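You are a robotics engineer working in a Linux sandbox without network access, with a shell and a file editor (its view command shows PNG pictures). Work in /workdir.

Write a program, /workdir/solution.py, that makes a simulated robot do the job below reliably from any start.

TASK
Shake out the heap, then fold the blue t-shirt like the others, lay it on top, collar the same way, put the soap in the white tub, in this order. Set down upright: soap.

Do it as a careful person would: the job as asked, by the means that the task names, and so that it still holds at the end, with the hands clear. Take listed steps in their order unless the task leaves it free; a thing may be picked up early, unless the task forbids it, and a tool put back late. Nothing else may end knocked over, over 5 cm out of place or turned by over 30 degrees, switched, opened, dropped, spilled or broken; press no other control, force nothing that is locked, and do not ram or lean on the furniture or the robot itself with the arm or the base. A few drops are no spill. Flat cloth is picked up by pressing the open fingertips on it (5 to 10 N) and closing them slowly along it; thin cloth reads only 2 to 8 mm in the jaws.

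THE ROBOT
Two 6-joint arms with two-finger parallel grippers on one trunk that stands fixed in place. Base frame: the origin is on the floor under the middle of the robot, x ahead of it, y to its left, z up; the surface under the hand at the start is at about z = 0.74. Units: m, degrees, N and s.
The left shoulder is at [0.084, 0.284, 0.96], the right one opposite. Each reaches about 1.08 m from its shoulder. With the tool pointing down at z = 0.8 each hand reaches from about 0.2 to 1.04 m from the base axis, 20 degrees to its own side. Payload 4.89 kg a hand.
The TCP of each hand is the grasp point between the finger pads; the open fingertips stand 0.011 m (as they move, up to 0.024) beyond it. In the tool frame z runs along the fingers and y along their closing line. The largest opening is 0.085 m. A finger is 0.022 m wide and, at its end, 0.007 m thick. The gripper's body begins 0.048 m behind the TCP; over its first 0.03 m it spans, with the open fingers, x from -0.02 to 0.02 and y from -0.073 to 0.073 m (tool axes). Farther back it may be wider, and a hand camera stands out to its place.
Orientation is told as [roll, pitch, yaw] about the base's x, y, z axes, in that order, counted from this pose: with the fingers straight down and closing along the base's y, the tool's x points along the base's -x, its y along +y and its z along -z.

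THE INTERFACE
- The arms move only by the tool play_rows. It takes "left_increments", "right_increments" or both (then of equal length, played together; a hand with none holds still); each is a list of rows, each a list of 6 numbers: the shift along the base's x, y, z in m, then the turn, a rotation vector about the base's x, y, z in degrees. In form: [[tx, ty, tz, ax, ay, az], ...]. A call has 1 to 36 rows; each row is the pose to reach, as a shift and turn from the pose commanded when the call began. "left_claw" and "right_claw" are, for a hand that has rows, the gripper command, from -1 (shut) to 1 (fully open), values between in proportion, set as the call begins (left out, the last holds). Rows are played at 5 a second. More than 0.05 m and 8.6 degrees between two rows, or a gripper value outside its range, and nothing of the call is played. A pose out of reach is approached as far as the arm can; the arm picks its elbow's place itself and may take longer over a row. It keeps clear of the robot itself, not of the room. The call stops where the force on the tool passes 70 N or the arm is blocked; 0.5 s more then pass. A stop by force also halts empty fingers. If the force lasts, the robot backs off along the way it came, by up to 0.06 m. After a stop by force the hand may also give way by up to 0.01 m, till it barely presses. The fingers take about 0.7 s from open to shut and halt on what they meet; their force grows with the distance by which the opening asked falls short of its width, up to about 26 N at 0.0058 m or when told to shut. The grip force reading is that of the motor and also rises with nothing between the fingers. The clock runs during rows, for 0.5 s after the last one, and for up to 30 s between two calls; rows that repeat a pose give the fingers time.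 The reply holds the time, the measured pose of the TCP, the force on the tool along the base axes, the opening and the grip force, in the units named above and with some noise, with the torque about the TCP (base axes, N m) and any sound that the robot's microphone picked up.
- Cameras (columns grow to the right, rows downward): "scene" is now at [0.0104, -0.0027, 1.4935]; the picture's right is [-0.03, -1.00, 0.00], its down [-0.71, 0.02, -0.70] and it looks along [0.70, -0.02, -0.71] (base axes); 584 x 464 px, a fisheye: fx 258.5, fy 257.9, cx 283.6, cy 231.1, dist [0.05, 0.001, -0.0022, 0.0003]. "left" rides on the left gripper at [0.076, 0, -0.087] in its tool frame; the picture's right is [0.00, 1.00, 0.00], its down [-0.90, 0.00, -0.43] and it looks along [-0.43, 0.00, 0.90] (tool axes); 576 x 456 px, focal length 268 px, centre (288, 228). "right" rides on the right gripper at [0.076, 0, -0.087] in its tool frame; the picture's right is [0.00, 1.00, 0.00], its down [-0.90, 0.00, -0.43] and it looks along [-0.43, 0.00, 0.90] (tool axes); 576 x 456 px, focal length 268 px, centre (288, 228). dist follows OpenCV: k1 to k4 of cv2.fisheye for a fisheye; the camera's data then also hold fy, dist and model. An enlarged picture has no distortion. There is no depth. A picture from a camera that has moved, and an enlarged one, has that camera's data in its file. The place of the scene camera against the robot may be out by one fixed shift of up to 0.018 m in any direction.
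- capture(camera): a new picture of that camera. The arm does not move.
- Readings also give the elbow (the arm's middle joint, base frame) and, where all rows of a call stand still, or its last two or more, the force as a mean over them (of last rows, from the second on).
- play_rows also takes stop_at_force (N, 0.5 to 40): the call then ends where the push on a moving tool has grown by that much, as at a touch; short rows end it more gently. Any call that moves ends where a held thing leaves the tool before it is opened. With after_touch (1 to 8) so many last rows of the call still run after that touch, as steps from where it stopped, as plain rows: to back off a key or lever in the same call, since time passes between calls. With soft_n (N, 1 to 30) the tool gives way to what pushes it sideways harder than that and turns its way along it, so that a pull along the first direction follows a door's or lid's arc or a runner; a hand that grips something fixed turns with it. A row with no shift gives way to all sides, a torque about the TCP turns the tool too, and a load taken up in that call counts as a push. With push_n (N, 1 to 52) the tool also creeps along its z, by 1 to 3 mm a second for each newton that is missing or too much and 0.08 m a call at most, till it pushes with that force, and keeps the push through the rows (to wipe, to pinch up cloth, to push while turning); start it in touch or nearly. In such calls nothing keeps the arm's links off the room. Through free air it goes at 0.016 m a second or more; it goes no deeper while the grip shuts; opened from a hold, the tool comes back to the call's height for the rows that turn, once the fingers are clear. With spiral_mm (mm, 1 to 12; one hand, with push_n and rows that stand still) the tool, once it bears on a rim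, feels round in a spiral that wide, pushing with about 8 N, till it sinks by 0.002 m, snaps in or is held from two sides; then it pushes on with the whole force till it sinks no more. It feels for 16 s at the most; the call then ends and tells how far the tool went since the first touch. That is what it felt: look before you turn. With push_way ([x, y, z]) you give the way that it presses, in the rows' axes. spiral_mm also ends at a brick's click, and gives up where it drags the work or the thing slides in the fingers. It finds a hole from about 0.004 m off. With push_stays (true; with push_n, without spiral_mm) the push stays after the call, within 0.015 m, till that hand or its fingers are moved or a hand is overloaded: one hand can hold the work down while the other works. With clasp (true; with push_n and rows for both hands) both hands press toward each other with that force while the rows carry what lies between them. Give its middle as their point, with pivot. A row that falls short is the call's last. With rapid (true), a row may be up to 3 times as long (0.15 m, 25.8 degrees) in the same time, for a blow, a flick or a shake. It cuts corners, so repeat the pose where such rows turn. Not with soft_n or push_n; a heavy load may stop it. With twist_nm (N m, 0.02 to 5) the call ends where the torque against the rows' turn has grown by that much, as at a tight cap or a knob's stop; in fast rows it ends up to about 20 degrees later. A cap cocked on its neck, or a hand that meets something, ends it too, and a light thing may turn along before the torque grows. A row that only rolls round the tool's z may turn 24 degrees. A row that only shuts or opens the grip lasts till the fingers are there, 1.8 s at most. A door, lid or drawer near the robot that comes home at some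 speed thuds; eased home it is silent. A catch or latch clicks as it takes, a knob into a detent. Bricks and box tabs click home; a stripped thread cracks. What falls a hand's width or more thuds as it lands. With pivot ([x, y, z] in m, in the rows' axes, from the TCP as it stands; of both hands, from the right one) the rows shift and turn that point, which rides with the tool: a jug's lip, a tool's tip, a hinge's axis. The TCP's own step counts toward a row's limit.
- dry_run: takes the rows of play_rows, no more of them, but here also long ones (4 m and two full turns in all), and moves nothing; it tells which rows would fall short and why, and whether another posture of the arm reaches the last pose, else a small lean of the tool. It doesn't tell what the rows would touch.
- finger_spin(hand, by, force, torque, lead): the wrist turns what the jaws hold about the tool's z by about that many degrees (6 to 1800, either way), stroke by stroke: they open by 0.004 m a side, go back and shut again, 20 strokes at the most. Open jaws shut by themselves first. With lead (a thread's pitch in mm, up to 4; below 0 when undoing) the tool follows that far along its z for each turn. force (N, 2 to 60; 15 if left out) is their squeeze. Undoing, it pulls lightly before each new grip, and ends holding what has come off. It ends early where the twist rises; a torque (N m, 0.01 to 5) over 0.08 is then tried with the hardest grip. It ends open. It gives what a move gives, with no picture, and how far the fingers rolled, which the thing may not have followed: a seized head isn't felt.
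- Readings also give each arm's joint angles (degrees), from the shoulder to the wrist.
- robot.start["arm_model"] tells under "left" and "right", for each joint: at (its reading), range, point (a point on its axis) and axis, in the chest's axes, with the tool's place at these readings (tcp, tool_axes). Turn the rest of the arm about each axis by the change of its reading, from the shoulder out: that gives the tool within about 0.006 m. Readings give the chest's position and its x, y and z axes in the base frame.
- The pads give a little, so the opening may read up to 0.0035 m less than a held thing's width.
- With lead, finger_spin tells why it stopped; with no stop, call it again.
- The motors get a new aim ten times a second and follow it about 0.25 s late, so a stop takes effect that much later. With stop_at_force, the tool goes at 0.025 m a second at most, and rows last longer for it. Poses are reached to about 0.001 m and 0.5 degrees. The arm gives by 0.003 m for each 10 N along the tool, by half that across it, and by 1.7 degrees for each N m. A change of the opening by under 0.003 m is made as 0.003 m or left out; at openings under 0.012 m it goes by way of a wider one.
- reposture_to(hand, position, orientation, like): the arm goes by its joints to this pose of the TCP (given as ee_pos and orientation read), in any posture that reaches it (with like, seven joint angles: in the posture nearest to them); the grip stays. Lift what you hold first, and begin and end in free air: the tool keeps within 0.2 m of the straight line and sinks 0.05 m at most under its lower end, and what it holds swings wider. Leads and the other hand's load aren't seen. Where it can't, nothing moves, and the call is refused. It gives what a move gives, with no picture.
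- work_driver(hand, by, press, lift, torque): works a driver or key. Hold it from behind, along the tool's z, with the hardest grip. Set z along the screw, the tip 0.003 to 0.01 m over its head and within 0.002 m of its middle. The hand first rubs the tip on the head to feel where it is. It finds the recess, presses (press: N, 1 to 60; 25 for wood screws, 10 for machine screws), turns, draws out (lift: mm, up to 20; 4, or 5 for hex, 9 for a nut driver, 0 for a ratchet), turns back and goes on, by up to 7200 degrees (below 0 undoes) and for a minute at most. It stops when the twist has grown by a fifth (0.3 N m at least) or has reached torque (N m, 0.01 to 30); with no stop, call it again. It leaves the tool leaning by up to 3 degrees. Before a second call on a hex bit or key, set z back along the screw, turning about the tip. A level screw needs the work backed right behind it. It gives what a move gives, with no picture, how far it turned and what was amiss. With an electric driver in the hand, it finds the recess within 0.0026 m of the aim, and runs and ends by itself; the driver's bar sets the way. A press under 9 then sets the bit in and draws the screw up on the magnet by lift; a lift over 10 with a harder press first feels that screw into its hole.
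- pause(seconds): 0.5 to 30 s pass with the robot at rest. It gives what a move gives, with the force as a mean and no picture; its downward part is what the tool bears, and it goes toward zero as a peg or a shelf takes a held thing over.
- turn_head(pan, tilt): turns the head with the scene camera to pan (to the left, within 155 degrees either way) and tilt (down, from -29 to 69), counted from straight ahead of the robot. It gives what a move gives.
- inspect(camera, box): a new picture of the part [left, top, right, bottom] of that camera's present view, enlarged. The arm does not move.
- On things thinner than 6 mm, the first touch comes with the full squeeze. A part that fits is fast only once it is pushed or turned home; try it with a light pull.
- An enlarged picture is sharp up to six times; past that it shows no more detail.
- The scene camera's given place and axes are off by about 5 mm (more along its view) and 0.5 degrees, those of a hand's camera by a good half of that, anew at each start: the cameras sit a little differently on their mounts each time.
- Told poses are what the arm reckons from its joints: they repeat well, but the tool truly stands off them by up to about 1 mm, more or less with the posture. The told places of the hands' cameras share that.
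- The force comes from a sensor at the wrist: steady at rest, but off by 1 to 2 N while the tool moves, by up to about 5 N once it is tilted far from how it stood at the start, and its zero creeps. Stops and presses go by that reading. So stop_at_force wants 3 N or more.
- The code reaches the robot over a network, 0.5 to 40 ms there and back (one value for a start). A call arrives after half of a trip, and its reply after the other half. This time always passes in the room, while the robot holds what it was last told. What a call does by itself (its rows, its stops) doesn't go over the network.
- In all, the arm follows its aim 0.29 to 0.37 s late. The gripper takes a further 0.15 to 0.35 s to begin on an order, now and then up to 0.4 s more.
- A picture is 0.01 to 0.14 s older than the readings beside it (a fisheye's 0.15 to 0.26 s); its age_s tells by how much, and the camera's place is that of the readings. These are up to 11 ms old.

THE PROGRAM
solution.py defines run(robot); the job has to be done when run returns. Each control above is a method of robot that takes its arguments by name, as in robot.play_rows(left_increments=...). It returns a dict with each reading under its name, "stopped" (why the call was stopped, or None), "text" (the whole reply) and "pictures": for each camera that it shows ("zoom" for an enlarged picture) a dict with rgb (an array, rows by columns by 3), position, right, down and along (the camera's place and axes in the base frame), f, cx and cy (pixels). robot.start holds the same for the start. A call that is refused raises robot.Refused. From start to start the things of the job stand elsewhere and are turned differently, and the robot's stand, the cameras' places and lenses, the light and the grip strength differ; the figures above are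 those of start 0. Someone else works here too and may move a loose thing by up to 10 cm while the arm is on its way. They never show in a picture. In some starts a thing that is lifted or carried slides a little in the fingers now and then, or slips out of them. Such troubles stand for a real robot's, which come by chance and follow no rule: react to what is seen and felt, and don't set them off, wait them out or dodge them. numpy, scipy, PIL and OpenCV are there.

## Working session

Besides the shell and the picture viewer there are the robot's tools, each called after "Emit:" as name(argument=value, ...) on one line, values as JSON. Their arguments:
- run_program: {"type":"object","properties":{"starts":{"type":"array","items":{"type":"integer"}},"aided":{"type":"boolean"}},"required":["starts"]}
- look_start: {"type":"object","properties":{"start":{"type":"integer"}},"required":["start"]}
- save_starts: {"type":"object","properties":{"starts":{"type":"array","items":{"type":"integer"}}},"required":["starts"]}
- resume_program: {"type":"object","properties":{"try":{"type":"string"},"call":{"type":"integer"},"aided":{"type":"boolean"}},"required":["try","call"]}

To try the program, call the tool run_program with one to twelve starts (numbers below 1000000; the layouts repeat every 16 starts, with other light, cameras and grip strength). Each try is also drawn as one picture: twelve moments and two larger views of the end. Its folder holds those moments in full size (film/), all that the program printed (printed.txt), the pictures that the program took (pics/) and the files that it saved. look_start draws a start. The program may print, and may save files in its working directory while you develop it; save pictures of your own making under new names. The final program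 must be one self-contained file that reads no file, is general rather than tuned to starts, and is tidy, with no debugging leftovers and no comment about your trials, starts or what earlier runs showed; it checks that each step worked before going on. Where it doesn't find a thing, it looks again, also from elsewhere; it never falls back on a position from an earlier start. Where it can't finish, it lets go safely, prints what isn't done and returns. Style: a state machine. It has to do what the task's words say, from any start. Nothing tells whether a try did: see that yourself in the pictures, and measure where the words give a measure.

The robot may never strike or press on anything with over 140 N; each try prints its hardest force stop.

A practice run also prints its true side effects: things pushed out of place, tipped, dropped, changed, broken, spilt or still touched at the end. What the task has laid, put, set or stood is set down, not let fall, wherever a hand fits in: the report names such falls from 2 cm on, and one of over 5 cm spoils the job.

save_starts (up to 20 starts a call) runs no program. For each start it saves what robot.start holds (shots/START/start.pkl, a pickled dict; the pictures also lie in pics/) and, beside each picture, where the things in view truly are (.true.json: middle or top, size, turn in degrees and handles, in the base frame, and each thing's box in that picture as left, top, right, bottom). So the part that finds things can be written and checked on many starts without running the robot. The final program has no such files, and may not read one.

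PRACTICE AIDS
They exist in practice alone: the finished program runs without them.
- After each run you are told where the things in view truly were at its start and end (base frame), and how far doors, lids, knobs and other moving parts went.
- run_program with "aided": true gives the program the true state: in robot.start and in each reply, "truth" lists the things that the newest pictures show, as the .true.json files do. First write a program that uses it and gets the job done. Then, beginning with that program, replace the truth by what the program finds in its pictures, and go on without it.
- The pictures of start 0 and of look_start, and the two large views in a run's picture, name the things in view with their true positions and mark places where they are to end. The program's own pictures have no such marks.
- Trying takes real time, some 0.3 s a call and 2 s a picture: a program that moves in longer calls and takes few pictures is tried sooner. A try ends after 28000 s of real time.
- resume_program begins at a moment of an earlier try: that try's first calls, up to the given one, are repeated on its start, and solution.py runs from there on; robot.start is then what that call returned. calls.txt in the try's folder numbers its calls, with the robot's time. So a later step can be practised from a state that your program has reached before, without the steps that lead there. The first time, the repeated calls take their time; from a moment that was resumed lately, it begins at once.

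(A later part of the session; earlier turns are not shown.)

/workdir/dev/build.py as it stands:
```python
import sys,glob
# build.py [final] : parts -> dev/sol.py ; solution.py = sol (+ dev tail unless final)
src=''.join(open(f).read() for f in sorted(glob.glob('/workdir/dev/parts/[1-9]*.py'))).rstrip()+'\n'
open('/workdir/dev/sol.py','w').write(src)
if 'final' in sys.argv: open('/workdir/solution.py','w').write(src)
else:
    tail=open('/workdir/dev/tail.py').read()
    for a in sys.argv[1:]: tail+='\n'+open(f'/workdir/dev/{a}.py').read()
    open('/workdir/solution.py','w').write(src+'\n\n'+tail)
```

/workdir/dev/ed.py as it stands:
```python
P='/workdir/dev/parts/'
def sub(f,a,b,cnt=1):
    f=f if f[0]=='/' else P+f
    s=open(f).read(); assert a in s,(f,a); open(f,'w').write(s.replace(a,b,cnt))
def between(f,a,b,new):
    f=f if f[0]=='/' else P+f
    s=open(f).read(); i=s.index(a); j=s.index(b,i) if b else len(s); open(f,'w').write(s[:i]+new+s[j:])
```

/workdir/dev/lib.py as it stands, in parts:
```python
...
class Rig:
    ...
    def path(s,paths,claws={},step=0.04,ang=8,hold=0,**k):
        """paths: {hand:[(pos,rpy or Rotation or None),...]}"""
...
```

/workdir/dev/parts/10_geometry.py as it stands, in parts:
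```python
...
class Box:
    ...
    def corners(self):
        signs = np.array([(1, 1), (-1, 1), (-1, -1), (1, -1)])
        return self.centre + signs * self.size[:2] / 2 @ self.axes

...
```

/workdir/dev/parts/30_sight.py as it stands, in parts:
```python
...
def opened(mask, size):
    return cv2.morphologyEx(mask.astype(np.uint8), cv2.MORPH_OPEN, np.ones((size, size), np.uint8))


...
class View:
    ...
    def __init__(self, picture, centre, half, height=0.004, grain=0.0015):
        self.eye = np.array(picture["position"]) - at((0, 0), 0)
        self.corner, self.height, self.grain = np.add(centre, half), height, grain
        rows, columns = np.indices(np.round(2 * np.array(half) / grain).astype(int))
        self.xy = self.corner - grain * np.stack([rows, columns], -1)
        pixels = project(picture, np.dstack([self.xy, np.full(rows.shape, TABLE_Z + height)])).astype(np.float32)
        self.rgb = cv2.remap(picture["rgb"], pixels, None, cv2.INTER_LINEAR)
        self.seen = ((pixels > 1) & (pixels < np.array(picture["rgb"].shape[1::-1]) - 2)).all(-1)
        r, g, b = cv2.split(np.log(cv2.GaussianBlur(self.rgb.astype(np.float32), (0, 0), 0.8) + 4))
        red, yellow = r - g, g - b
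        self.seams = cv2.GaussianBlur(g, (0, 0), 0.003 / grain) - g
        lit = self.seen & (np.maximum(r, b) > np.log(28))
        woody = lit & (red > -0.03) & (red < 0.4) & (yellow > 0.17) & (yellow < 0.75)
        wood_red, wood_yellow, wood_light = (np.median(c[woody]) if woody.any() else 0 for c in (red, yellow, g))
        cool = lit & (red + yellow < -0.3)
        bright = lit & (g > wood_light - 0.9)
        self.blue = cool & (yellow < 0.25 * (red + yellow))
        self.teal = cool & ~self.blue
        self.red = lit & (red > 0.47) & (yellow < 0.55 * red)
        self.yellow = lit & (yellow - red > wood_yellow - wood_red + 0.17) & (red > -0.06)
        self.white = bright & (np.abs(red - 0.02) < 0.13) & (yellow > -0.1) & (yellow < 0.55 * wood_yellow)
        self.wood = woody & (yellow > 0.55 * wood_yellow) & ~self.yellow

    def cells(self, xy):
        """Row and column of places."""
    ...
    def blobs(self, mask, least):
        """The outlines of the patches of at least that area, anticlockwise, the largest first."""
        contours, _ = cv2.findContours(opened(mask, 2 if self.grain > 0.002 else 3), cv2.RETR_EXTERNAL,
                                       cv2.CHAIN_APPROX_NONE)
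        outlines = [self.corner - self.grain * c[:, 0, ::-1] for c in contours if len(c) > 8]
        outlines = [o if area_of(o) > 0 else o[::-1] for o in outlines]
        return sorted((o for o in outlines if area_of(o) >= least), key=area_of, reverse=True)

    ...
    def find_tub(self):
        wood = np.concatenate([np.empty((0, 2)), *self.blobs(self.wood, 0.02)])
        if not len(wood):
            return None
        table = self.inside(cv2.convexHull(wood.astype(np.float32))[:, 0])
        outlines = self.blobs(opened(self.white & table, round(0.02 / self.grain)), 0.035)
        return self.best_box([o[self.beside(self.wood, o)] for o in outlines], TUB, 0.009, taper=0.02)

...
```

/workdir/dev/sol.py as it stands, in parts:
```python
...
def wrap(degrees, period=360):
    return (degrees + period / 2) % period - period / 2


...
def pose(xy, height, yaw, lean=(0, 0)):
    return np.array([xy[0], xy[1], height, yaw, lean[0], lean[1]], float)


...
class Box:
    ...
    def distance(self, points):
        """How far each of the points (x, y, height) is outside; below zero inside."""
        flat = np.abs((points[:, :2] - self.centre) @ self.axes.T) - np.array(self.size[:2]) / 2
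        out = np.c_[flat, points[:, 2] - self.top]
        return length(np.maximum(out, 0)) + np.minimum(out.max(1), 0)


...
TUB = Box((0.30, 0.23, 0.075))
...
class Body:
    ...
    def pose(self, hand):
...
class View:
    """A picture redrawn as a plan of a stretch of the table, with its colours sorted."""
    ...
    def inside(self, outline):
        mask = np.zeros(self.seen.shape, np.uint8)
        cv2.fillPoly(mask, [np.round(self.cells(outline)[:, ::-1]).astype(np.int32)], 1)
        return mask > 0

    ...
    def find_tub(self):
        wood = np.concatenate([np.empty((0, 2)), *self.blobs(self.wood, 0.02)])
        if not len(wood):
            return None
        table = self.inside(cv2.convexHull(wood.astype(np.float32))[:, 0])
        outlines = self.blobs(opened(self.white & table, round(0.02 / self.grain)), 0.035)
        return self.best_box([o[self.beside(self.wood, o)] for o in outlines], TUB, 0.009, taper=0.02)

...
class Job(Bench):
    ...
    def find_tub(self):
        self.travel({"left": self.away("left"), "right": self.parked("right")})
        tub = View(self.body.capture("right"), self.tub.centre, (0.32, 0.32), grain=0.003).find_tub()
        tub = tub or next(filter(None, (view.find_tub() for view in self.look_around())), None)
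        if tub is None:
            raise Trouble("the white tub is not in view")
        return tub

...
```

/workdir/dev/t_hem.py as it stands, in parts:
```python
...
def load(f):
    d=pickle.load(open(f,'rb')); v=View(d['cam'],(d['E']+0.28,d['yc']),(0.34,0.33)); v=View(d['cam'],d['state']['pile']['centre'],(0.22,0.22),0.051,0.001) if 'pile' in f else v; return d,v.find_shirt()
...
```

View /workdir/dev/v/m.png

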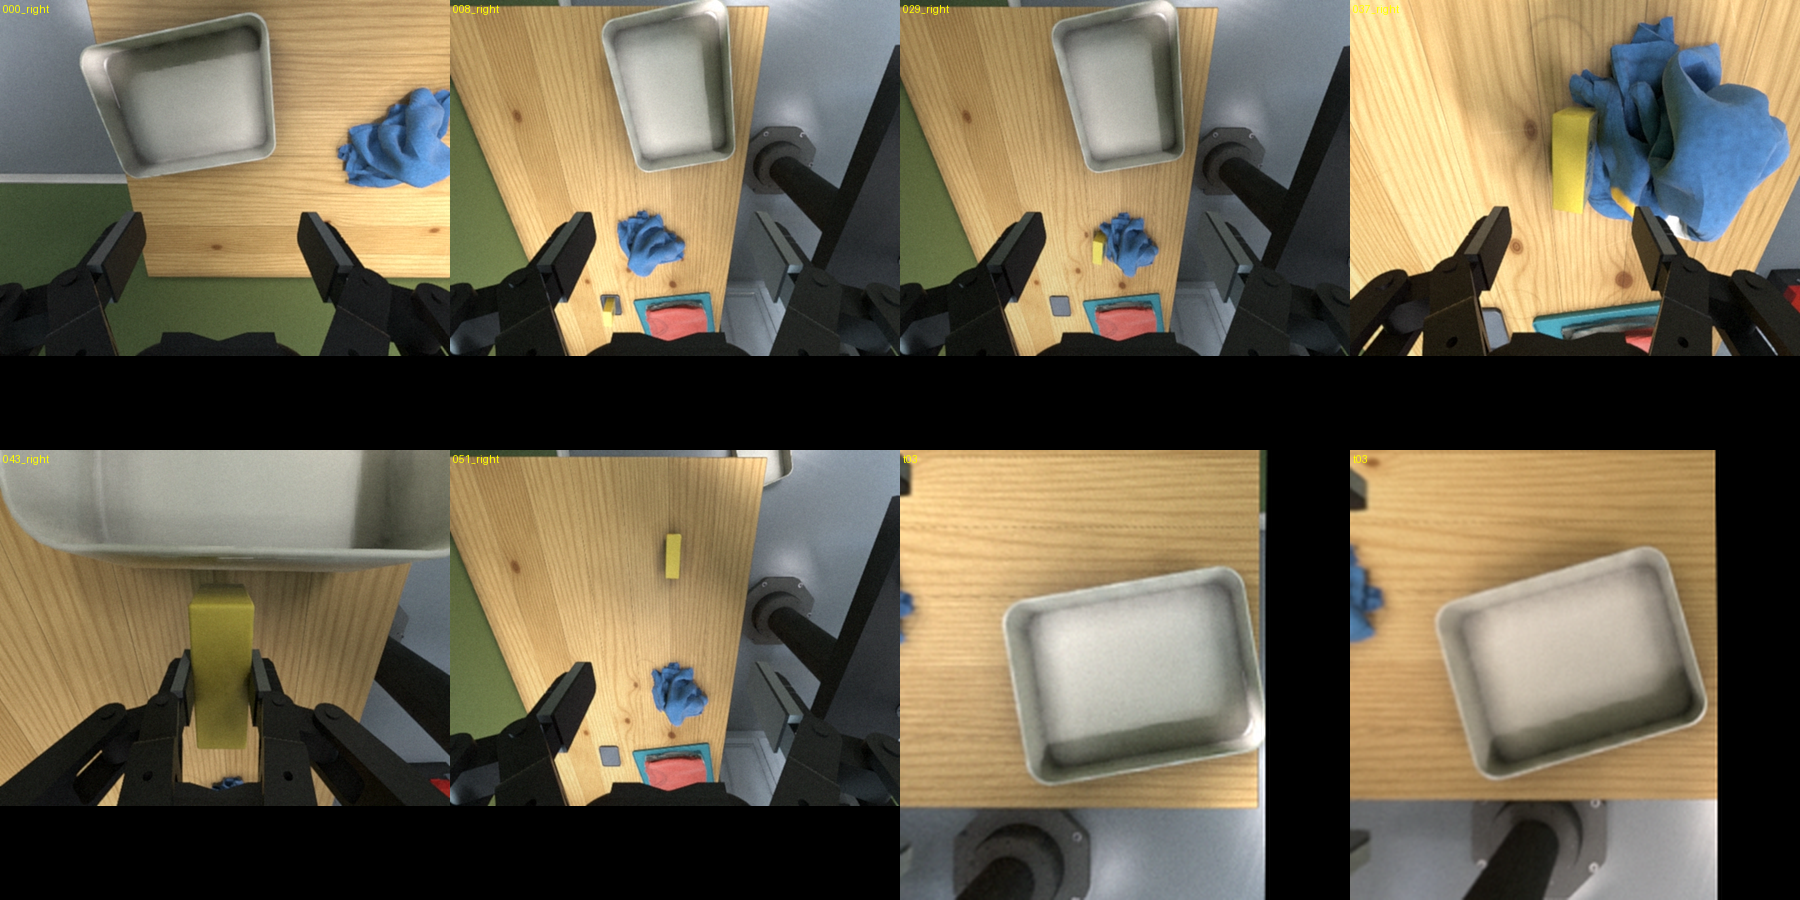

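```bash
cd /workdir; cat dev/dry4.py | head -70; cat dev/fake2.py | head -60; python3 - <<'E'
import sys; sys.path.insert(0,'dev')
from sol import *
tub=replace(TUB,centre=np.array([0.638,-0.438]),yaw=-82)
goal=pose((0.638,-0.438),0.019,87); gate=pose((0.716,-0.005),0.019,87)
for p in np.linspace(goal,gate,40):
    print(p[:3].round(3), tub.distance(p[None,:3]))
    if tub.distance(p[None,:3])[0]>0.09: break
E
```

```text
"dry run of the folding steps on a synthetic shirt in every layout"
from dry2 import *
import cv2, io, contextlib
class V:
    height=0.05
    def lifted(s,o,h): return o
def poly(pts):
    pts=np.array(pts); out=[]
    for a,b in zip(pts,np.roll(pts,-1,0)): out+=list(np.linspace(a,b,int(np.linalg.norm(b-a)/0.002)+2)[:-1])
    return np.array(out)
FULL=[(0,0.058),(0.047,0.142),(0.09,0.215),(0.2,0.18),(0.21,0.157),(0.488,0.157)]; STRIP=[(0,0.058),(0.027,0.105),(0.488,0.105)]
def shirt(j,l,r):
    s=m.Shirt.__new__(m.Shirt); f=j.frame
    s.outline=poly([f.place(u,-v) for u,v in r]+[f.place(u,v) for u,v in l[::-1]]); s.view=V(); s.corners=np.array([],int)
    im=np.zeros((400,400),np.uint8); cv2.fillPoly(im,[np.round((s.outline+[0,0.5])/0.004).astype(np.int32)],1)
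    s.points=np.argwhere(im)[:,::-1]*0.004-[0,0.5]; s.neck=lambda fr: f.origin; return s
def park(j): j.travel({'left':m.pose(j.spot(0.2,0.07),0.46,-90),'right':j.parked('right')})
if __name__=='__main__':
  verbose='-v' in sys.argv
  for n in [int(a) for a in sys.argv[1:] if a!='-v'] or range(16):
    j=job_for(n); j.frame=m.Frame(j.spot(0.03),m.heading(0.)); j.shirt=shirt(j,FULL,FULL); j.history=['hem']
    seq=[shirt(j,STRIP,FULL),shirt(j,STRIP,STRIP)]
    j.look=lambda: (park(j),seq.pop(0))[1]
    buf=io.StringIO(); t=time.time()
    with contextlib.redirect_stdout(buf):
        try:
            park(j); j.smooth(); park(j)
            for k in range(3):
                st=j.check_strip(); st(); j.history.append(st.__name__)
            x=np.mean([j.body.pose(h)[0] for h in m.HANDS])-0.03; park(j)
            j.frame=m.Frame(np.array([x-0.235,j.lane]),m.heading(0.)); P=[(0,0.105),(0.235,0.105)]; j.shirt=shirt(j,P,P)
            j.packet=m.Packet(m.Box((0.235,0.21,0.015),centre=np.array([x-0.1175,j.lane]),yaw=0.0),j.shirt.outline,0,None); j.stack()
            for d in ((0.03,0),(-0.03,0),(0,0.03),(0,-0.03)):
                park(j); j.packet=m.Packet(m.replace(j.pile,centre=j.pile.centre+d),None,0,None); j.align()
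        except m.Trouble as e: print('TROUBLE',e)
    L=buf.getvalue().split('\n'); print('== %d E%.2f lane %.2f pile'%(n,j.edge,j.lane),j.pile.centre.round(2),'cpu %.1f'%(time.time()-t))
    import re
    print(re.sub(r'  t\d+ real \d+ call \d+','','\n'.join(l[:130] for l in L if verbose or not l.startswith('  #'))).replace('\nSTATE ','|')[:9000 if verbose else 400])
"kinematic stand-in for the robot: checks row limits and reach, no physics"
import pickle, numpy as np
from scipy.spatial.transform import Rotation
HANDS=('left','right')
class Fake:
    class Refused(Exception): pass
    def __init__(s,n=4,pic=None):
        s.start=pickle.load(open(f'/workdir/shots/{n}/start.pkl','rb')); s.st={k:v for k,v in s.start.items() if k.startswith(('left_','right_','time'))}
        s.pic=pic; s.t=0
    def reply(s,**k): return dict(s.st,text='',stopped=None,time_s=s.t,**k)
    def play_rows(s,**k):
        lim=3 if k.get('rapid') else 1
        for h in HANDS:
            rows=k.get(h+'_increments')
            if not rows: continue
            assert len(rows)<=36
            p0=np.array(s.st[h+'_ee_pos']); r0=Rotation.from_euler('xyz',s.st[h+'_orientation'],degrees=True); lp,lr=p0,r0
            for r in rows:
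                p=p0+r[:3]; R=Rotation.from_rotvec(r[3:],degrees=True)*r0
                assert np.linalg.norm(p-lp)<=0.05*lim and np.degrees((R*lr.inv()).magnitude())<=8.6*lim,('row too long',h,np.linalg.norm(p-lp),np.degrees((R*lr.inv()).magnitude()))
                lp,lr=p,R
            s.st[h+'_ee_pos']=lp.round(4).tolist(); s.st[h+'_orientation']=lr.as_euler('xyz',degrees=True).round(1).tolist(); n=len(rows)
            if h+'_claw' in k: s.st[h+'_opening']=max(0.003,(k[h+'_claw']+1)/2*0.085)
        s.t+=n/5+0.5
        return s.reply()
    def pause(s,seconds): return s.reply()
    def turn_head(s,**k): return s.reply()
    def capture(s,camera): return dict(text='',pictures={camera:s.pic if s.pic and camera=='left' else s.start['pictures'][camera]})
    def inspect(s,camera,box): return dict(text='',pictures={'zoom':s.pic or s.start['pictures'][camera]})
[ 0.638 -0.438  0.019] [-0.056]
[ 0.64  -0.427  0.019] [-0.056]
[ 0.642 -0.416  0.019] [-0.056]
[ 0.644 -0.405  0.019] [-0.056]
[ 0.646 -0.394  0.019] [-0.056]
[ 0.648 -0.382  0.019] [-0.056]
[ 0.65  -0.371  0.019] [-0.056]
[ 0.652 -0.36   0.019] [-0.056]
[ 0.654 -0.349  0.019] [-0.056]
[ 0.656 -0.338  0.019] [-0.05355448]
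[ 0.658 -0.327  0.019] [-0.04283831]
[ 0.66  -0.316  0.019] [-0.03212215]
[ 0.662 -0.305  0.019] [-0.02140598]
[ 0.664 -0.294  0.019] [-0.01068981]
[ 0.666 -0.283  0.019] [2.63591401e-05]
[ 0.668 -0.271  0.019] [0.01074253]
[ 0.67  -0.26   0.019] [0.0214587]
[ 0.672 -0.249  0.019] [0.03217486]
[ 0.674 -0.238  0.019] [0.04289103]
[ 0.676 -0.227  0.019] [0.0536072]
[ 0.678 -0.216  0.019] [0.06432337]
[ 0.68  -0.205  0.019] [0.07503954]
[ 0.682 -0.194  0.019] [0.08575571]
[ 0.684 -0.183  0.019] [0.09647188]
```

```bash
cd /workdir; cat dev/mont.py; python3 dev/mont.py dev/v/m.png 2 800 runs/030_start37/film/02_29s.png runs/030_start37/film/03_45s.png runs/030_start37/film/04_63s.png runs/030_start37/pics/032_scene.png; grep -i -h "moved\|someone\|else" runs/030_start37/*.txt | head
```

```text
import sys,numpy as np,glob
from PIL import Image,ImageDraw
# mont.py out cols width files...
out,cols,w=sys.argv[1],int(sys.argv[2]),int(sys.argv[3]); fs=sys.argv[4:]
fs=[f for f in fs if "*" not in f]; ims=[Image.open(f).convert("RGB") for f in fs]
ims=[i.resize((w,int(i.height*w/i.width)),Image.LANCZOS) for i in ims]
h=max(i.height for i in ims); rows=(len(ims)+cols-1)//cols
M=Image.new('RGB',(w*cols,h*rows))
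for k,(i,f) in enumerate(zip(ims,fs)):
    ImageDraw.Draw(i).text((3,3),f.split('/')[-1][:-4],fill=(255,255,0))
    M.paste(i,(k%cols*w,k//cols*h))
M.save(out)
```

View /workdir/dev/v/m.png

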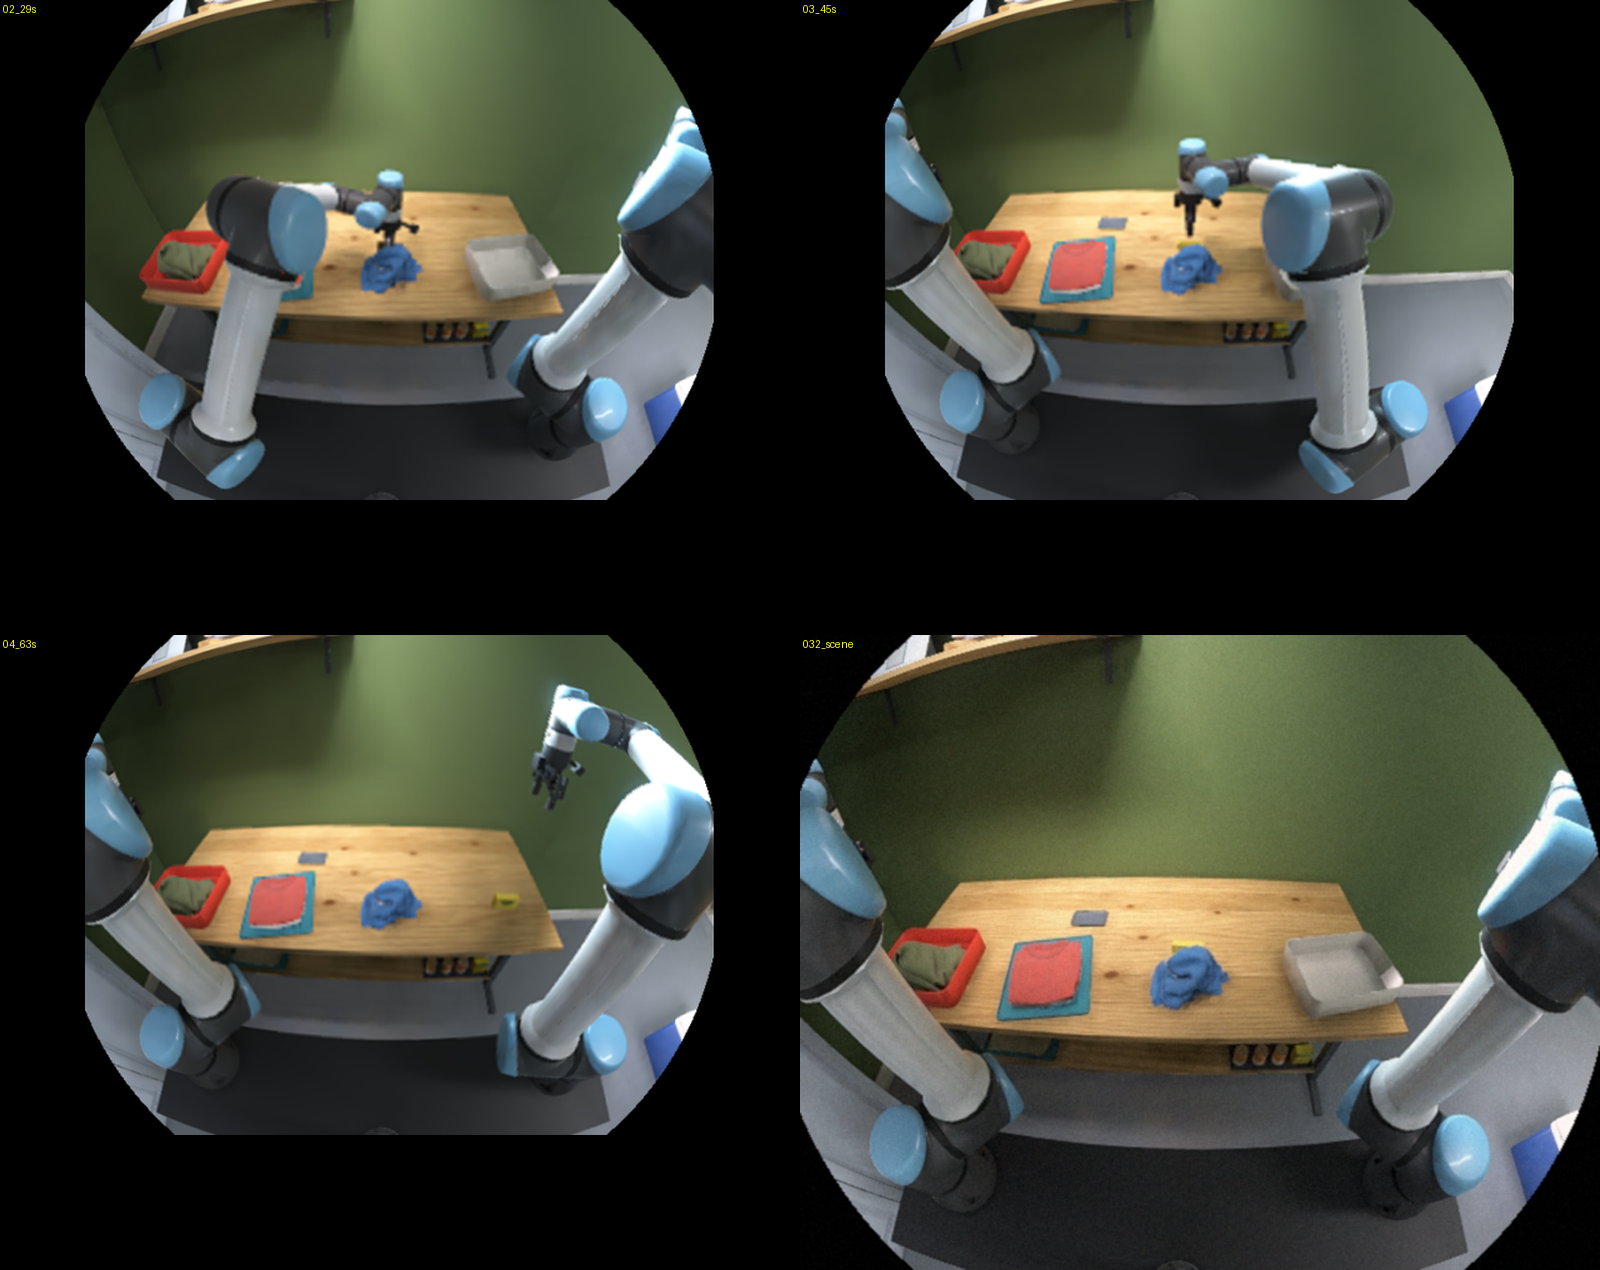

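```bash
cd /workdir; python3 - <<'E'
import json,glob
for n in range(16):
    f=glob.glob(f'shots/{n}/**/*scene*.true.json',recursive=True)[0]
    T=json.load(open(f)); T=T if isinstance(T,list) else T.get('things',T)
    for t in T:
        if t['name'] in('white tub','soap'): print(n,{k:v for k,v in t.items() if k!='box'})
E
cat runs/030_start37/printed.txt | tail -20
```

```text
0 {'name': 'soap', 'centre': [0.763, 0.48, 0.772], 'size': [0.09, 0.03, 0.056], 'yaw': 121.0, 'tilt': 0, 'foot_top_z': [0.744, 0.8]}
0 {'name': 'white tub', 'centre': [0.56, -0.245, 0.777], 'size': [0.3, 0.23, 0.075], 'yaw': -102.0, 'tilt': 0, 'foot_top_z': [0.74, 0.815]}
1 {'name': 'soap', 'centre': [0.771, 0.432, 0.772], 'size': [0.09, 0.03, 0.056], 'yaw': 93.0, 'tilt': 0, 'foot_top_z': [0.744, 0.8]}
1 {'name': 'white tub', 'centre': [0.531, -0.328, 0.777], 'size': [0.3, 0.23, 0.075], 'yaw': -110.0, 'tilt': 0, 'foot_top_z': [0.74, 0.815]}
2 {'name': 'soap', 'centre': [0.881, 0.311, 0.772], 'size': [0.09, 0.03, 0.056], 'yaw': -59.0, 'tilt': 0, 'foot_top_z': [0.744, 0.8]}
2 {'name': 'white tub', 'centre': [0.641, -0.374, 0.777], 'size': [0.3, 0.23, 0.075], 'yaw': -101.0, 'tilt': 0, 'foot_top_z': [0.74, 0.815]}
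3 {'name': 'soap', 'centre': [0.932, 0.432, 0.772], 'size': [0.09, 0.03, 0.056], 'yaw': 0.0, 'tilt': 0, 'foot_top_z': [0.744, 0.8]}
3 {'name': 'white tub', 'centre': [0.748, -0.309, 0.777], 'size': [0.3, 0.23, 0.075], 'yaw': -84.0, 'tilt': 0, 'foot_top_z': [0.74, 0.815]}
4 {'name': 'soap', 'centre': [0.943, 0.281, 0.772], 'size': [0.09, 0.03, 0.056], 'yaw': 53.0, 'tilt': 0, 'foot_top_z': [0.744, 0.8]}
4 {'name': 'white tub', 'centre': [0.706, -0.36, 0.777], 'size': [0.3, 0.23, 0.075], 'yaw': -68.0, 'tilt': 0, 'foot_top_z': [0.74, 0.815]}
5 {'name': 'soap', 'centre': [0.887, 0.316, 0.772], 'size': [0.09, 0.03, 0.056], 'yaw': 84.0, 'tilt': 0, 'foot_top_z': [0.744, 0.8]}
5 {'name': 'white tub', 'centre': [0.636, -0.45, 0.777], 'size': [0.3, 0.23, 0.075], 'yaw': -80.0, 'tilt': 0, 'foot_top_z': [0.74, 0.815]}
6 {'name': 'soap', 'centre': [0.812, 0.352, 0.772], 'size': [0.09, 0.03, 0.056], 'yaw': 90.0, 'tilt': 0, 'foot_top_z': [0.744, 0.8]}
6 {'name': 'white tub', 'centre': [0.571, -0.243, 0.777], 'size': [0.3, 0.23, 0.075], 'yaw': -73.0, 'tilt': 0, 'foot_top_z': [0.74, 0.815]}
7 {'name': 'soap', 'centre': [0.783, 0.413, 0.772], 'size': [0.09, 0.03, 0.056], 'yaw': 127.0, 'tilt': 0, 'foot_top_z': [0.744, 0.8]}
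7 {'name': 'white tub', 'centre': [0.576, -0.235, 0.777], 'size': [0.3, 0.23, 0.075], 'yaw': -109.0, 'tilt': 0, 'foot_top_z': [0.74, 0.815]}
8 {'name': 'soap', 'centre': [0.788, 0.378, 0.772], 'size': [0.09, 0.03, 0.056], 'yaw': 100.0, 'tilt': 0, 'foot_top_z': [0.744, 0.8]}
8 {'name': 'white tub', 'centre': [0.539, -0.346, 0.777], 'size': [0.3, 0.23, 0.075], 'yaw': -88.0, 'tilt': 0, 'foot_top_z': [0.74, 0.815]}
9 {'name': 'soap', 'centre': [0.881, 0.373, 0.772], 'size': [0.09, 0.03, 0.056], 'yaw': -109.0, 'tilt': 0, 'foot_top_z': [0.744, 0.8]}
9 {'name': 'white tub', 'centre': [0.604, -0.302, 0.777], 'size': [0.3, 0.23, 0.075], 'yaw': -81.0, 'tilt': 0, 'foot_top_z': [0.74, 0.815]}
10 {'name': 'soap', 'centre': [0.817, 0.35, 0.772], 'size': [0.09, 0.03, 0.056], 'yaw': -65.0, 'tilt': 0, 'foot_top_z': [0.744, 0.8]}
10 {'name': 'white tub', 'centre': [0.58, -0.301, 0.777], 'size': [0.3, 0.23, 0.075], 'yaw': -97.0, 'tilt': 0, 'foot_top_z': [0.74, 0.815]}
11 {'name': 'soap', 'centre': [0.781, 0.559, 0.772], 'size': [0.09, 0.03, 0.056], 'yaw': 149.0, 'tilt': 0, 'foot_top_z': [0.744, 0.8]}
11 {'name': 'white tub', 'centre': [0.541, -0.208, 0.777], 'size': [0.3, 0.23, 0.075], 'yaw': -74.0, 'tilt': 0, 'foot_top_z': [0.74, 0.815]}
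12 {'name': 'soap', 'centre': [0.901, 0.401, 0.772], 'size': [0.09, 0.03, 0.056], 'yaw': 85.0, 'tilt': 0, 'foot_top_z': [0.744, 0.8]}
12 {'name': 'white tub', 'centre': [0.731, -0.302, 0.777], 'size': [0.3, 0.23, 0.075], 'yaw': -83.0, 'tilt': 0, 'foot_top_z': [0.74, 0.815]}
13 {'name': 'soap', 'centre': [0.879, 0.326, 0.772], 'size': [0.09, 0.03, 0.056], 'yaw': 162.0, 'tilt': 0, 'foot_top_z': [0.744, 0.8]}
13 {'name': 'white tub', 'centre': [0.658, -0.354, 0.777], 'size': [0.3, 0.23, 0.075], 'yaw': -84.0, 'tilt': 0, 'foot_top_z': [0.74, 0.815]}
14 {'name': 'soap', 'centre': [0.932, 0.333, 0.772], 'size': [0.09, 0.03, 0.056], 'yaw': -156.0, 'tilt': 0, 'foot_top_z': [0.744, 0.8]}
14 {'name': 'white tub', 'centre': [0.68, -0.343, 0.777], 'size': [0.3, 0.23, 0.075], 'yaw': -73.0, 'tilt': 0, 'foot_top_z': [0.74, 0.815]}
15 {'name': 'soap', 'centre': [0.926, 0.257, 0.772], 'size': [0.09, 0.03, 0.056], 'yaw': 105.0, 'tilt': 0, 'foot_top_z': [0.744, 0.8]}
15 {'name': 'white tub', 'centre': [0.689, -0.361, 0.777], 'size': [0.3, 0.23, 0.075], 'yaw': -88.0, 'tilt': 0, 'foot_top_z': [0.74, 0.815]}
```

```bash
cd /workdir; cat > dev/t_tub.py <<'E'
import sys,glob,json,re,os; sys.path.insert(0,'/workdir/dev')
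import numpy as np
from PIL import Image
from multiprocessing import Pool
import sol as m
TR={}
for n in range(16):
    T=json.load(open(glob.glob(f'/workdir/shots/{n}/**/*scene*.true.json',recursive=True)[0])); T=T if isinstance(T,list) else T.get('things',T)
    TR[n]={t['name']:t for t in T}
def load(f):
    p=json.load(open(f[:-4]+'.json')); p['rgb']=np.array(Image.open(f).convert('RGB')); return p
def one(f):
    n=int(re.search(r'start(\d+)',f).group(1)); t=TR[n%16]['white tub']; p=load(f); c=np.array(t['centre'][:2])
    if 'right' in f[-10:]:
        if p['position'][2]<1.2 or abs(p['position'][1]-c[1])>0.2: return None
        v=m.View(p,c,(0.32,0.32),grain=0.003)
    else: v=m.View(p,(0.75,0.05),(0.45,0.8),grain=0.003)
    b=v.find_tub()
    return f,b and ((b.centre-c).round(3),round(m.wrap(b.yaw-t['yaw'],180)))
if __name__=='__main__':
    fs=[]
    for d in sorted(glob.glob('/workdir/runs/0[23]*_start*')):
        if '030_start37' in d: fs+=[d+'/pics/008_right.png',d+'/pics/029_right.png',d+'/pics/003_scene.png']; continue
        fs+=sorted(glob.glob(d+'/pics/*_right.png'))[1:4]+sorted(glob.glob(d+'/pics/*_scene.png'))[1:2]
    with Pool(8) as P: R=[r for r in P.map(one,fs) if r]
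    for cam in ('right','scene'):
        r=[x for x in R if cam in x[0][-10:]]
        ok=[x for x in r if x[1] and np.abs(x[1][0]).max()<0.02 and abs(x[1][1])<6]
        print(cam,len(r),'ok',len(ok),'err',np.std([x[1][0] for x in ok],0).round(4))
        for x in r:
            if not any(x is o for o in ok): print('  ',x[0][14:],x[1])
E
python3 dev/t_tub.py; nproc; cat runs/030_start37/pics/008_right.json
```

```text
right 73 ok 70 err [0.0022 0.0026]
   030_start37/pics/029_right.png None
   030_start43/pics/008_right.png None
   030_start43/pics/030_right.png None
scene 22 ok 17 err [0.008  0.0101]
   020_start12/pics/003_scene.png (array([0.024, 0.   ]), -1)
   020_start9/pics/003_scene.png (array([-0.021, -0.005]), 0)
   025_start7/pics/150_scene.png None
   026_start7/pics/139_scene.png None
   030_start44/pics/003_scene.png (array([0.021, 0.011]), -2)
2
{"position": [0.6365, -0.4953, 1.2698], "right": [-1.0, 0.0035, -0.0034], "down": [0.0017, 0.9022, 0.4312], "along": [0.0046, 0.4312, -0.9022], "f": 267.5, "cx": 288.0, "cy": 228.0, "age_s": 0.045}
```

```bash
cd /workdir; python3 - <<'E'
import sys; sys.path.insert(0,'dev')
from ed import *
sub('30_sight.py',"""        self.wood = woody & (yellow > 0.55 * wood_yellow) & ~self.yellow
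""","""        self.wood = woody & (yellow > 0.55 * wood_yellow) & ~self.yellow
        self.pale = self.white | lit & (g > wood_light - 1.5) & (np.abs(red + 0.05) < 0.1) & (yellow > 0) & ~self.wood
""")
sub('30_sight.py',"opened(self.white & table,","opened(self.pale & table,")
E
python3 dev/build.py; python3 dev/t_tub.py
cat > /tmp/v.py <<'E'
import sys; sys.path.insert(0,'/workdir/dev')
from t_tub import *
ims=[]
for f in ['030_start37/pics/029_right.png','030_start43/pics/008_right.png','030_start43/pics/030_right.png']:
    n=int(re.search(r'start(\d+)',f).group(1)); c=np.array(TR[n%16]['white tub']['centre'][:2])
    v=m.View(load('/workdir/runs/'+f),c,(0.32,0.32),grain=0.003)
    k=np.zeros_like(v.rgb); k[v.wood]=(200,120,0); k[v.pale]=(0,200,0); k[v.white]=255; k[v.yellow]=(255,255,0)
    ims.append(np.vstack([v.rgb,k]))
Image.fromarray(np.hstack(ims)).resize((1280,853),0).save('/workdir/dev/v/m.png')
E
python3 /tmp/v.py
```

```text
right 73 ok 69 err [0.0021 0.0026]
   030_start37/pics/008_right.png None
   030_start37/pics/029_right.png None
   030_start43/pics/008_right.png None
   030_start43/pics/030_right.png None
scene 22 ok 17 err [0.008 0.01 ]
   020_start12/pics/003_scene.png (array([0.025, 0.   ]), -1)
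   020_start9/pics/003_scene.png (array([-0.021, -0.005]), 0)
   025_start7/pics/150_scene.png None
   026_start7/pics/139_scene.png None
   030_start44/pics/003_scene.png (array([0.021, 0.011]), -2)
```

View /workdir/dev/v/m.png

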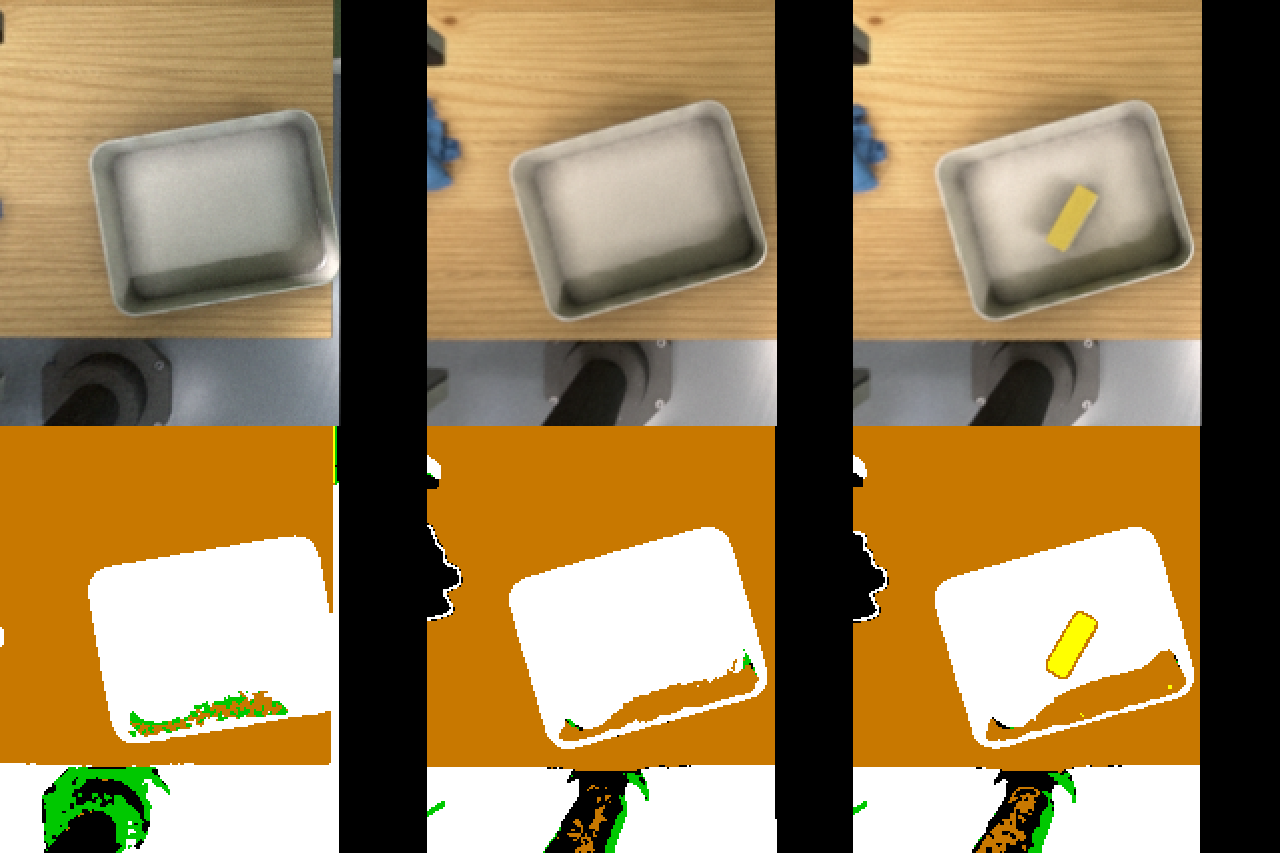

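```bash
cd /workdir; python3 - <<'E'
import sys; sys.path.insert(0,'dev')
from ed import *
sub('30_sight.py',"""        self.wood = woody & (yellow > 0.55 * wood_yellow) & ~self.yellow
        self.pale = self.white | lit & (g > wood_light - 1.5) & (np.abs(red + 0.05) < 0.1) & (yellow > 0) & ~self.wood
""","""        self.wood = woody & (yellow > 0.55 * wood_yellow) & (red > wood_red - 0.13) & ~self.yellow
""")
sub('30_sight.py',"""        outlines = self.blobs(opened(self.pale & table, round(0.02 / self.grain)), 0.035)
""","""        pale = self.white | self.seen & ~self.wood & ~self.blue & ~self.teal & ~self.red & (self.rgb[..., 1] > 50)
        outlines = self.blobs(opened(pale & table, round(0.02 / self.grain)), 0.035)
""")
E
python3 dev/build.py; python3 dev/t_tub.py; sed -i 's/k\[v.pale\]=(0,200,0); //' /tmp/v.py; cat >> /tmp/v.py <<'E'
E
sed -i "s#for f in \[.*\]:#for f in ['030_start37/pics/029_right.png','030_start43/pics/008_right.png','030_start43/pics/030_right.png','030_start37/pics/003_scene.png','025_start7/pics/150_scene.png','020_start12/pics/003_scene.png']:#; s/resize((1280,853),0)/resize((1920,640),0)/" /tmp/v.py; python3 /tmp/v.py
```

```text
right 73 ok 73 err [0.0022 0.0028]
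scene 22 ok 17 err [0.0081 0.01  ]
   020_start12/pics/003_scene.png (array([0.025, 0.   ]), -1)
   020_start9/pics/003_scene.png (array([-0.021, -0.004]), -1)
   025_start7/pics/150_scene.png None
   026_start7/pics/139_scene.png None
   030_start44/pics/003_scene.png (array([0.02 , 0.011]), -2)
```

View /workdir/dev/v/m.png

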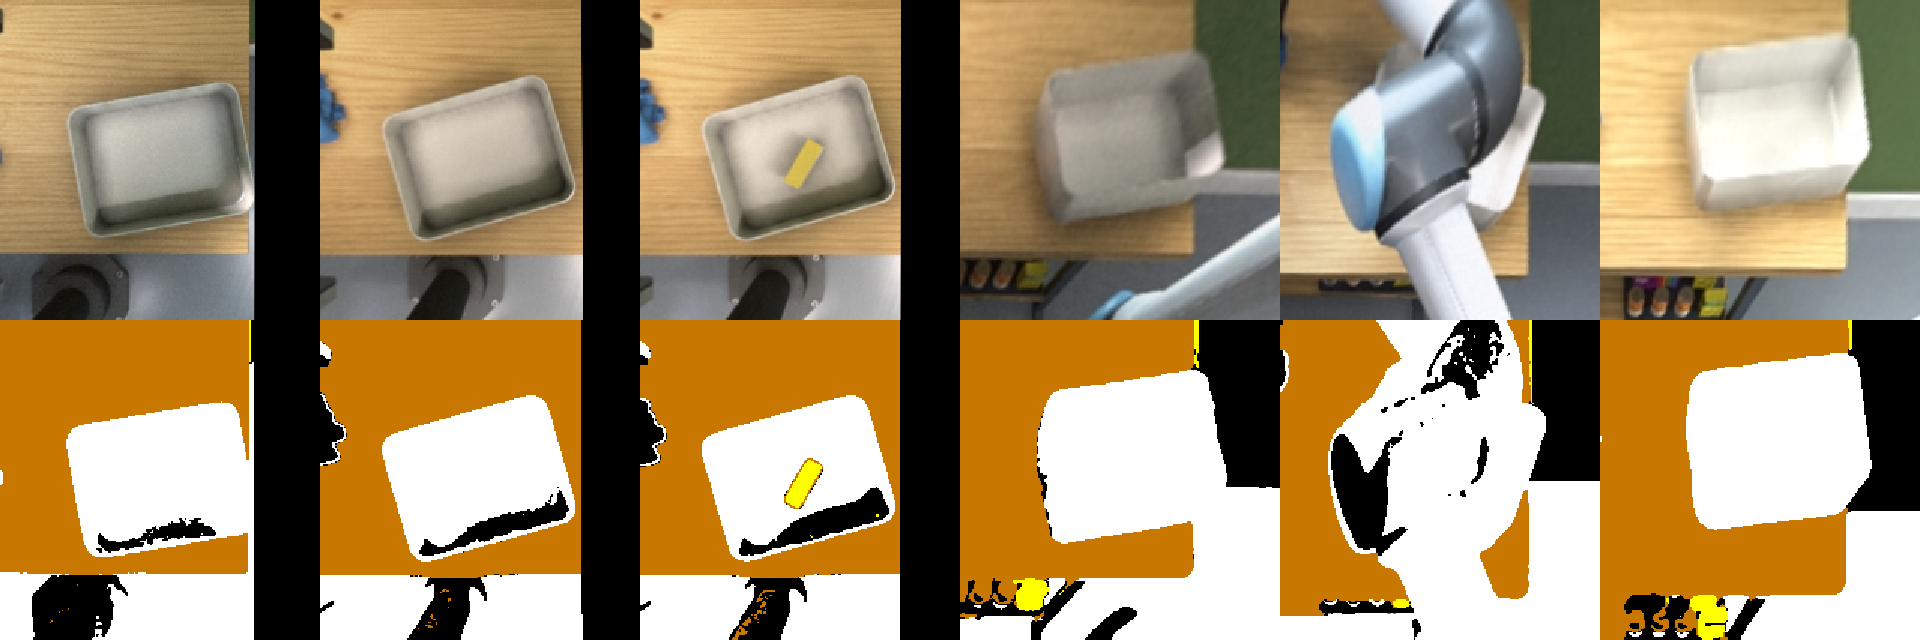

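```bash
cd /workdir; cat > /tmp/v.py <<'E'
import sys; sys.path.insert(0,'/workdir/dev')
from t_tub import *
ims=[]
for f in sorted(glob.glob('/workdir/runs/030_start*/pics/*t.png')):
    n=int(re.search(r'start(\d+)',f).group(1)); t=TR[n%16]['white tub']; c=np.array(t['centre'][:2]); p=load(f)
    if not(0.93<p['position'][2]<0.99 and np.linalg.norm(p['position'][:2]-c)<0.2): continue
    v=m.View(p,c,(0.25,0.25),m.TUB.top,grain=0.002)
    box=m.replace(m.TUB,centre=c,yaw=t['yaw'],size=(0.25,0.18,0.075)); ins=v.inside(box.corners())
    k=np.zeros_like(v.rgb); k[v.wood]=(200,120,0); k[v.white]=255; k[v.yellow]=(255,255,0); k[ins,2]=128
    print(f[14:],(m.opened(v.wood,5)&ins).sum()*v.grain**2, v.find_tub())
    ims.append(np.vstack([v.rgb,k]))
Image.fromarray(np.hstack(ims)).save('/workdir/dev/v/m.png')
E
python3 /tmp/v.py
```

```text
030_start32/pics/020_left.png 0.0 None
030_start33/pics/020_left.png 0.0 None
030_start35/pics/039_right.png 0.001496 None
030_start37/pics/043_right.png 0.016828 None
030_start38/pics/020_left.png 0.001068 None
030_start39/pics/020_left.png 0.0 None
030_start41/pics/020_left.png 0.003312 None
030_start43/pics/023_left.png 0.0 None
```

View /workdir/dev/v/m.png

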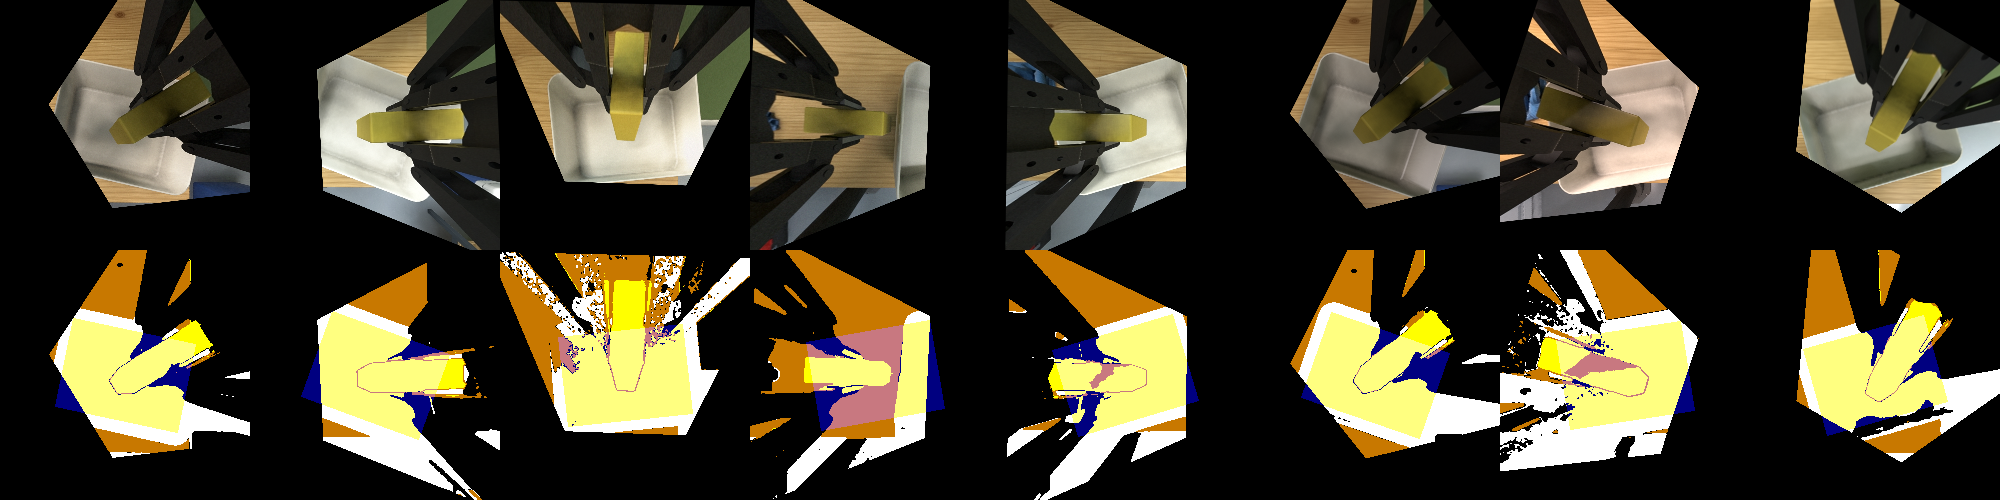

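```bash
cd /workdir; cat > /tmp/v.py <<'E'
import sys; sys.path.insert(0,'/workdir/dev')
from t_tub import *
import cv2
R=[]
for n in range(36):
  for cam in ('left','right','scene'):
    fs=glob.glob(f'/workdir/shots/{n}/**/*{cam}.png',recursive=True)
    if not fs: continue
    p=load(fs[0]); v=m.View(p,(0.75,0.05),(0.45,0.8),grain=0.004)
    r,g,b=cv2.split(np.log(v.rgb.astype(np.float32)+4))
    w=m.opened(v.wood,5)>0
    if w.sum()>500: R.append([np.median((r-g)[w]),np.median((g-b)[w]),np.exp(np.median(g[w])),*np.percentile((r-g)[w],[3,97]),*np.percentile((g-b)[w],[3,97])])
R=np.array(R); print(len(R)); print(np.percentile(R,[0,5,50,95,100],axis=0).round(2))
for f in sorted(glob.glob('/workdir/runs/030_start*/pics/*t.png')):
    n=int(re.search(r'start(\d+)',f).group(1)); t=TR[n%16]['white tub']; c=np.array(t['centre'][:2]); p=load(f)
    if not(0.93<p['position'][2]<0.99 and np.linalg.norm(p['position'][:2]-c)<0.2): continue
    v=m.View(p,c,(0.25,0.25),m.TUB.top,grain=0.002)
    box=m.replace(m.TUB,centre=c,yaw=t['yaw'],size=(0.25,0.18,0.075)); ins=v.inside(box.corners())
    r,g,b=cv2.split(np.log(cv2.GaussianBlur(v.rgb.astype(np.float32),(0,0),0.8)+4))
    w=(r-g>0.12)&(g-b>0.3)&(g-b<0.8)&(g>np.log(60))
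    print(f[14:],(m.opened(w,5)&ins).sum()*v.grain**2,(m.opened(w,5)).sum()*v.grain**2)
E
python3 /tmp/v.py
```

```text
108
[[1.3000e-01 3.4000e-01 1.0100e+02 4.0000e-02 1.7000e-01 2.3000e-01
  4.4000e-01]
 [1.5000e-01 3.7000e-01 1.1545e+02 6.0000e-02 2.0000e-01 2.5000e-01
  4.5000e-01]
 [2.0000e-01 4.5000e-01 1.5000e+02 1.4000e-01 2.6000e-01 3.1000e-01
  5.4000e-01]
 [2.6000e-01 5.0000e-01 1.9200e+02 2.0000e-01 3.2000e-01 3.7000e-01
  6.1000e-01]
 [2.8000e-01 5.2000e-01 2.0700e+02 2.4000e-01 3.5000e-01 4.1000e-01
  6.3000e-01]]
030_start32/pics/020_left.png 0.000708 0.0171
030_start33/pics/020_left.png 0.0 0.01158
030_start35/pics/039_right.png 0.0 0.014119999999999999
030_start37/pics/043_right.png 0.014816 0.044132
030_start38/pics/020_left.png 0.0 0.018671999999999998
030_start39/pics/020_left.png 0.000396 0.014967999999999999
030_start41/pics/020_left.png 0.004595999999999999 0.018612
030_start43/pics/023_left.png 0.0 0.019568
```

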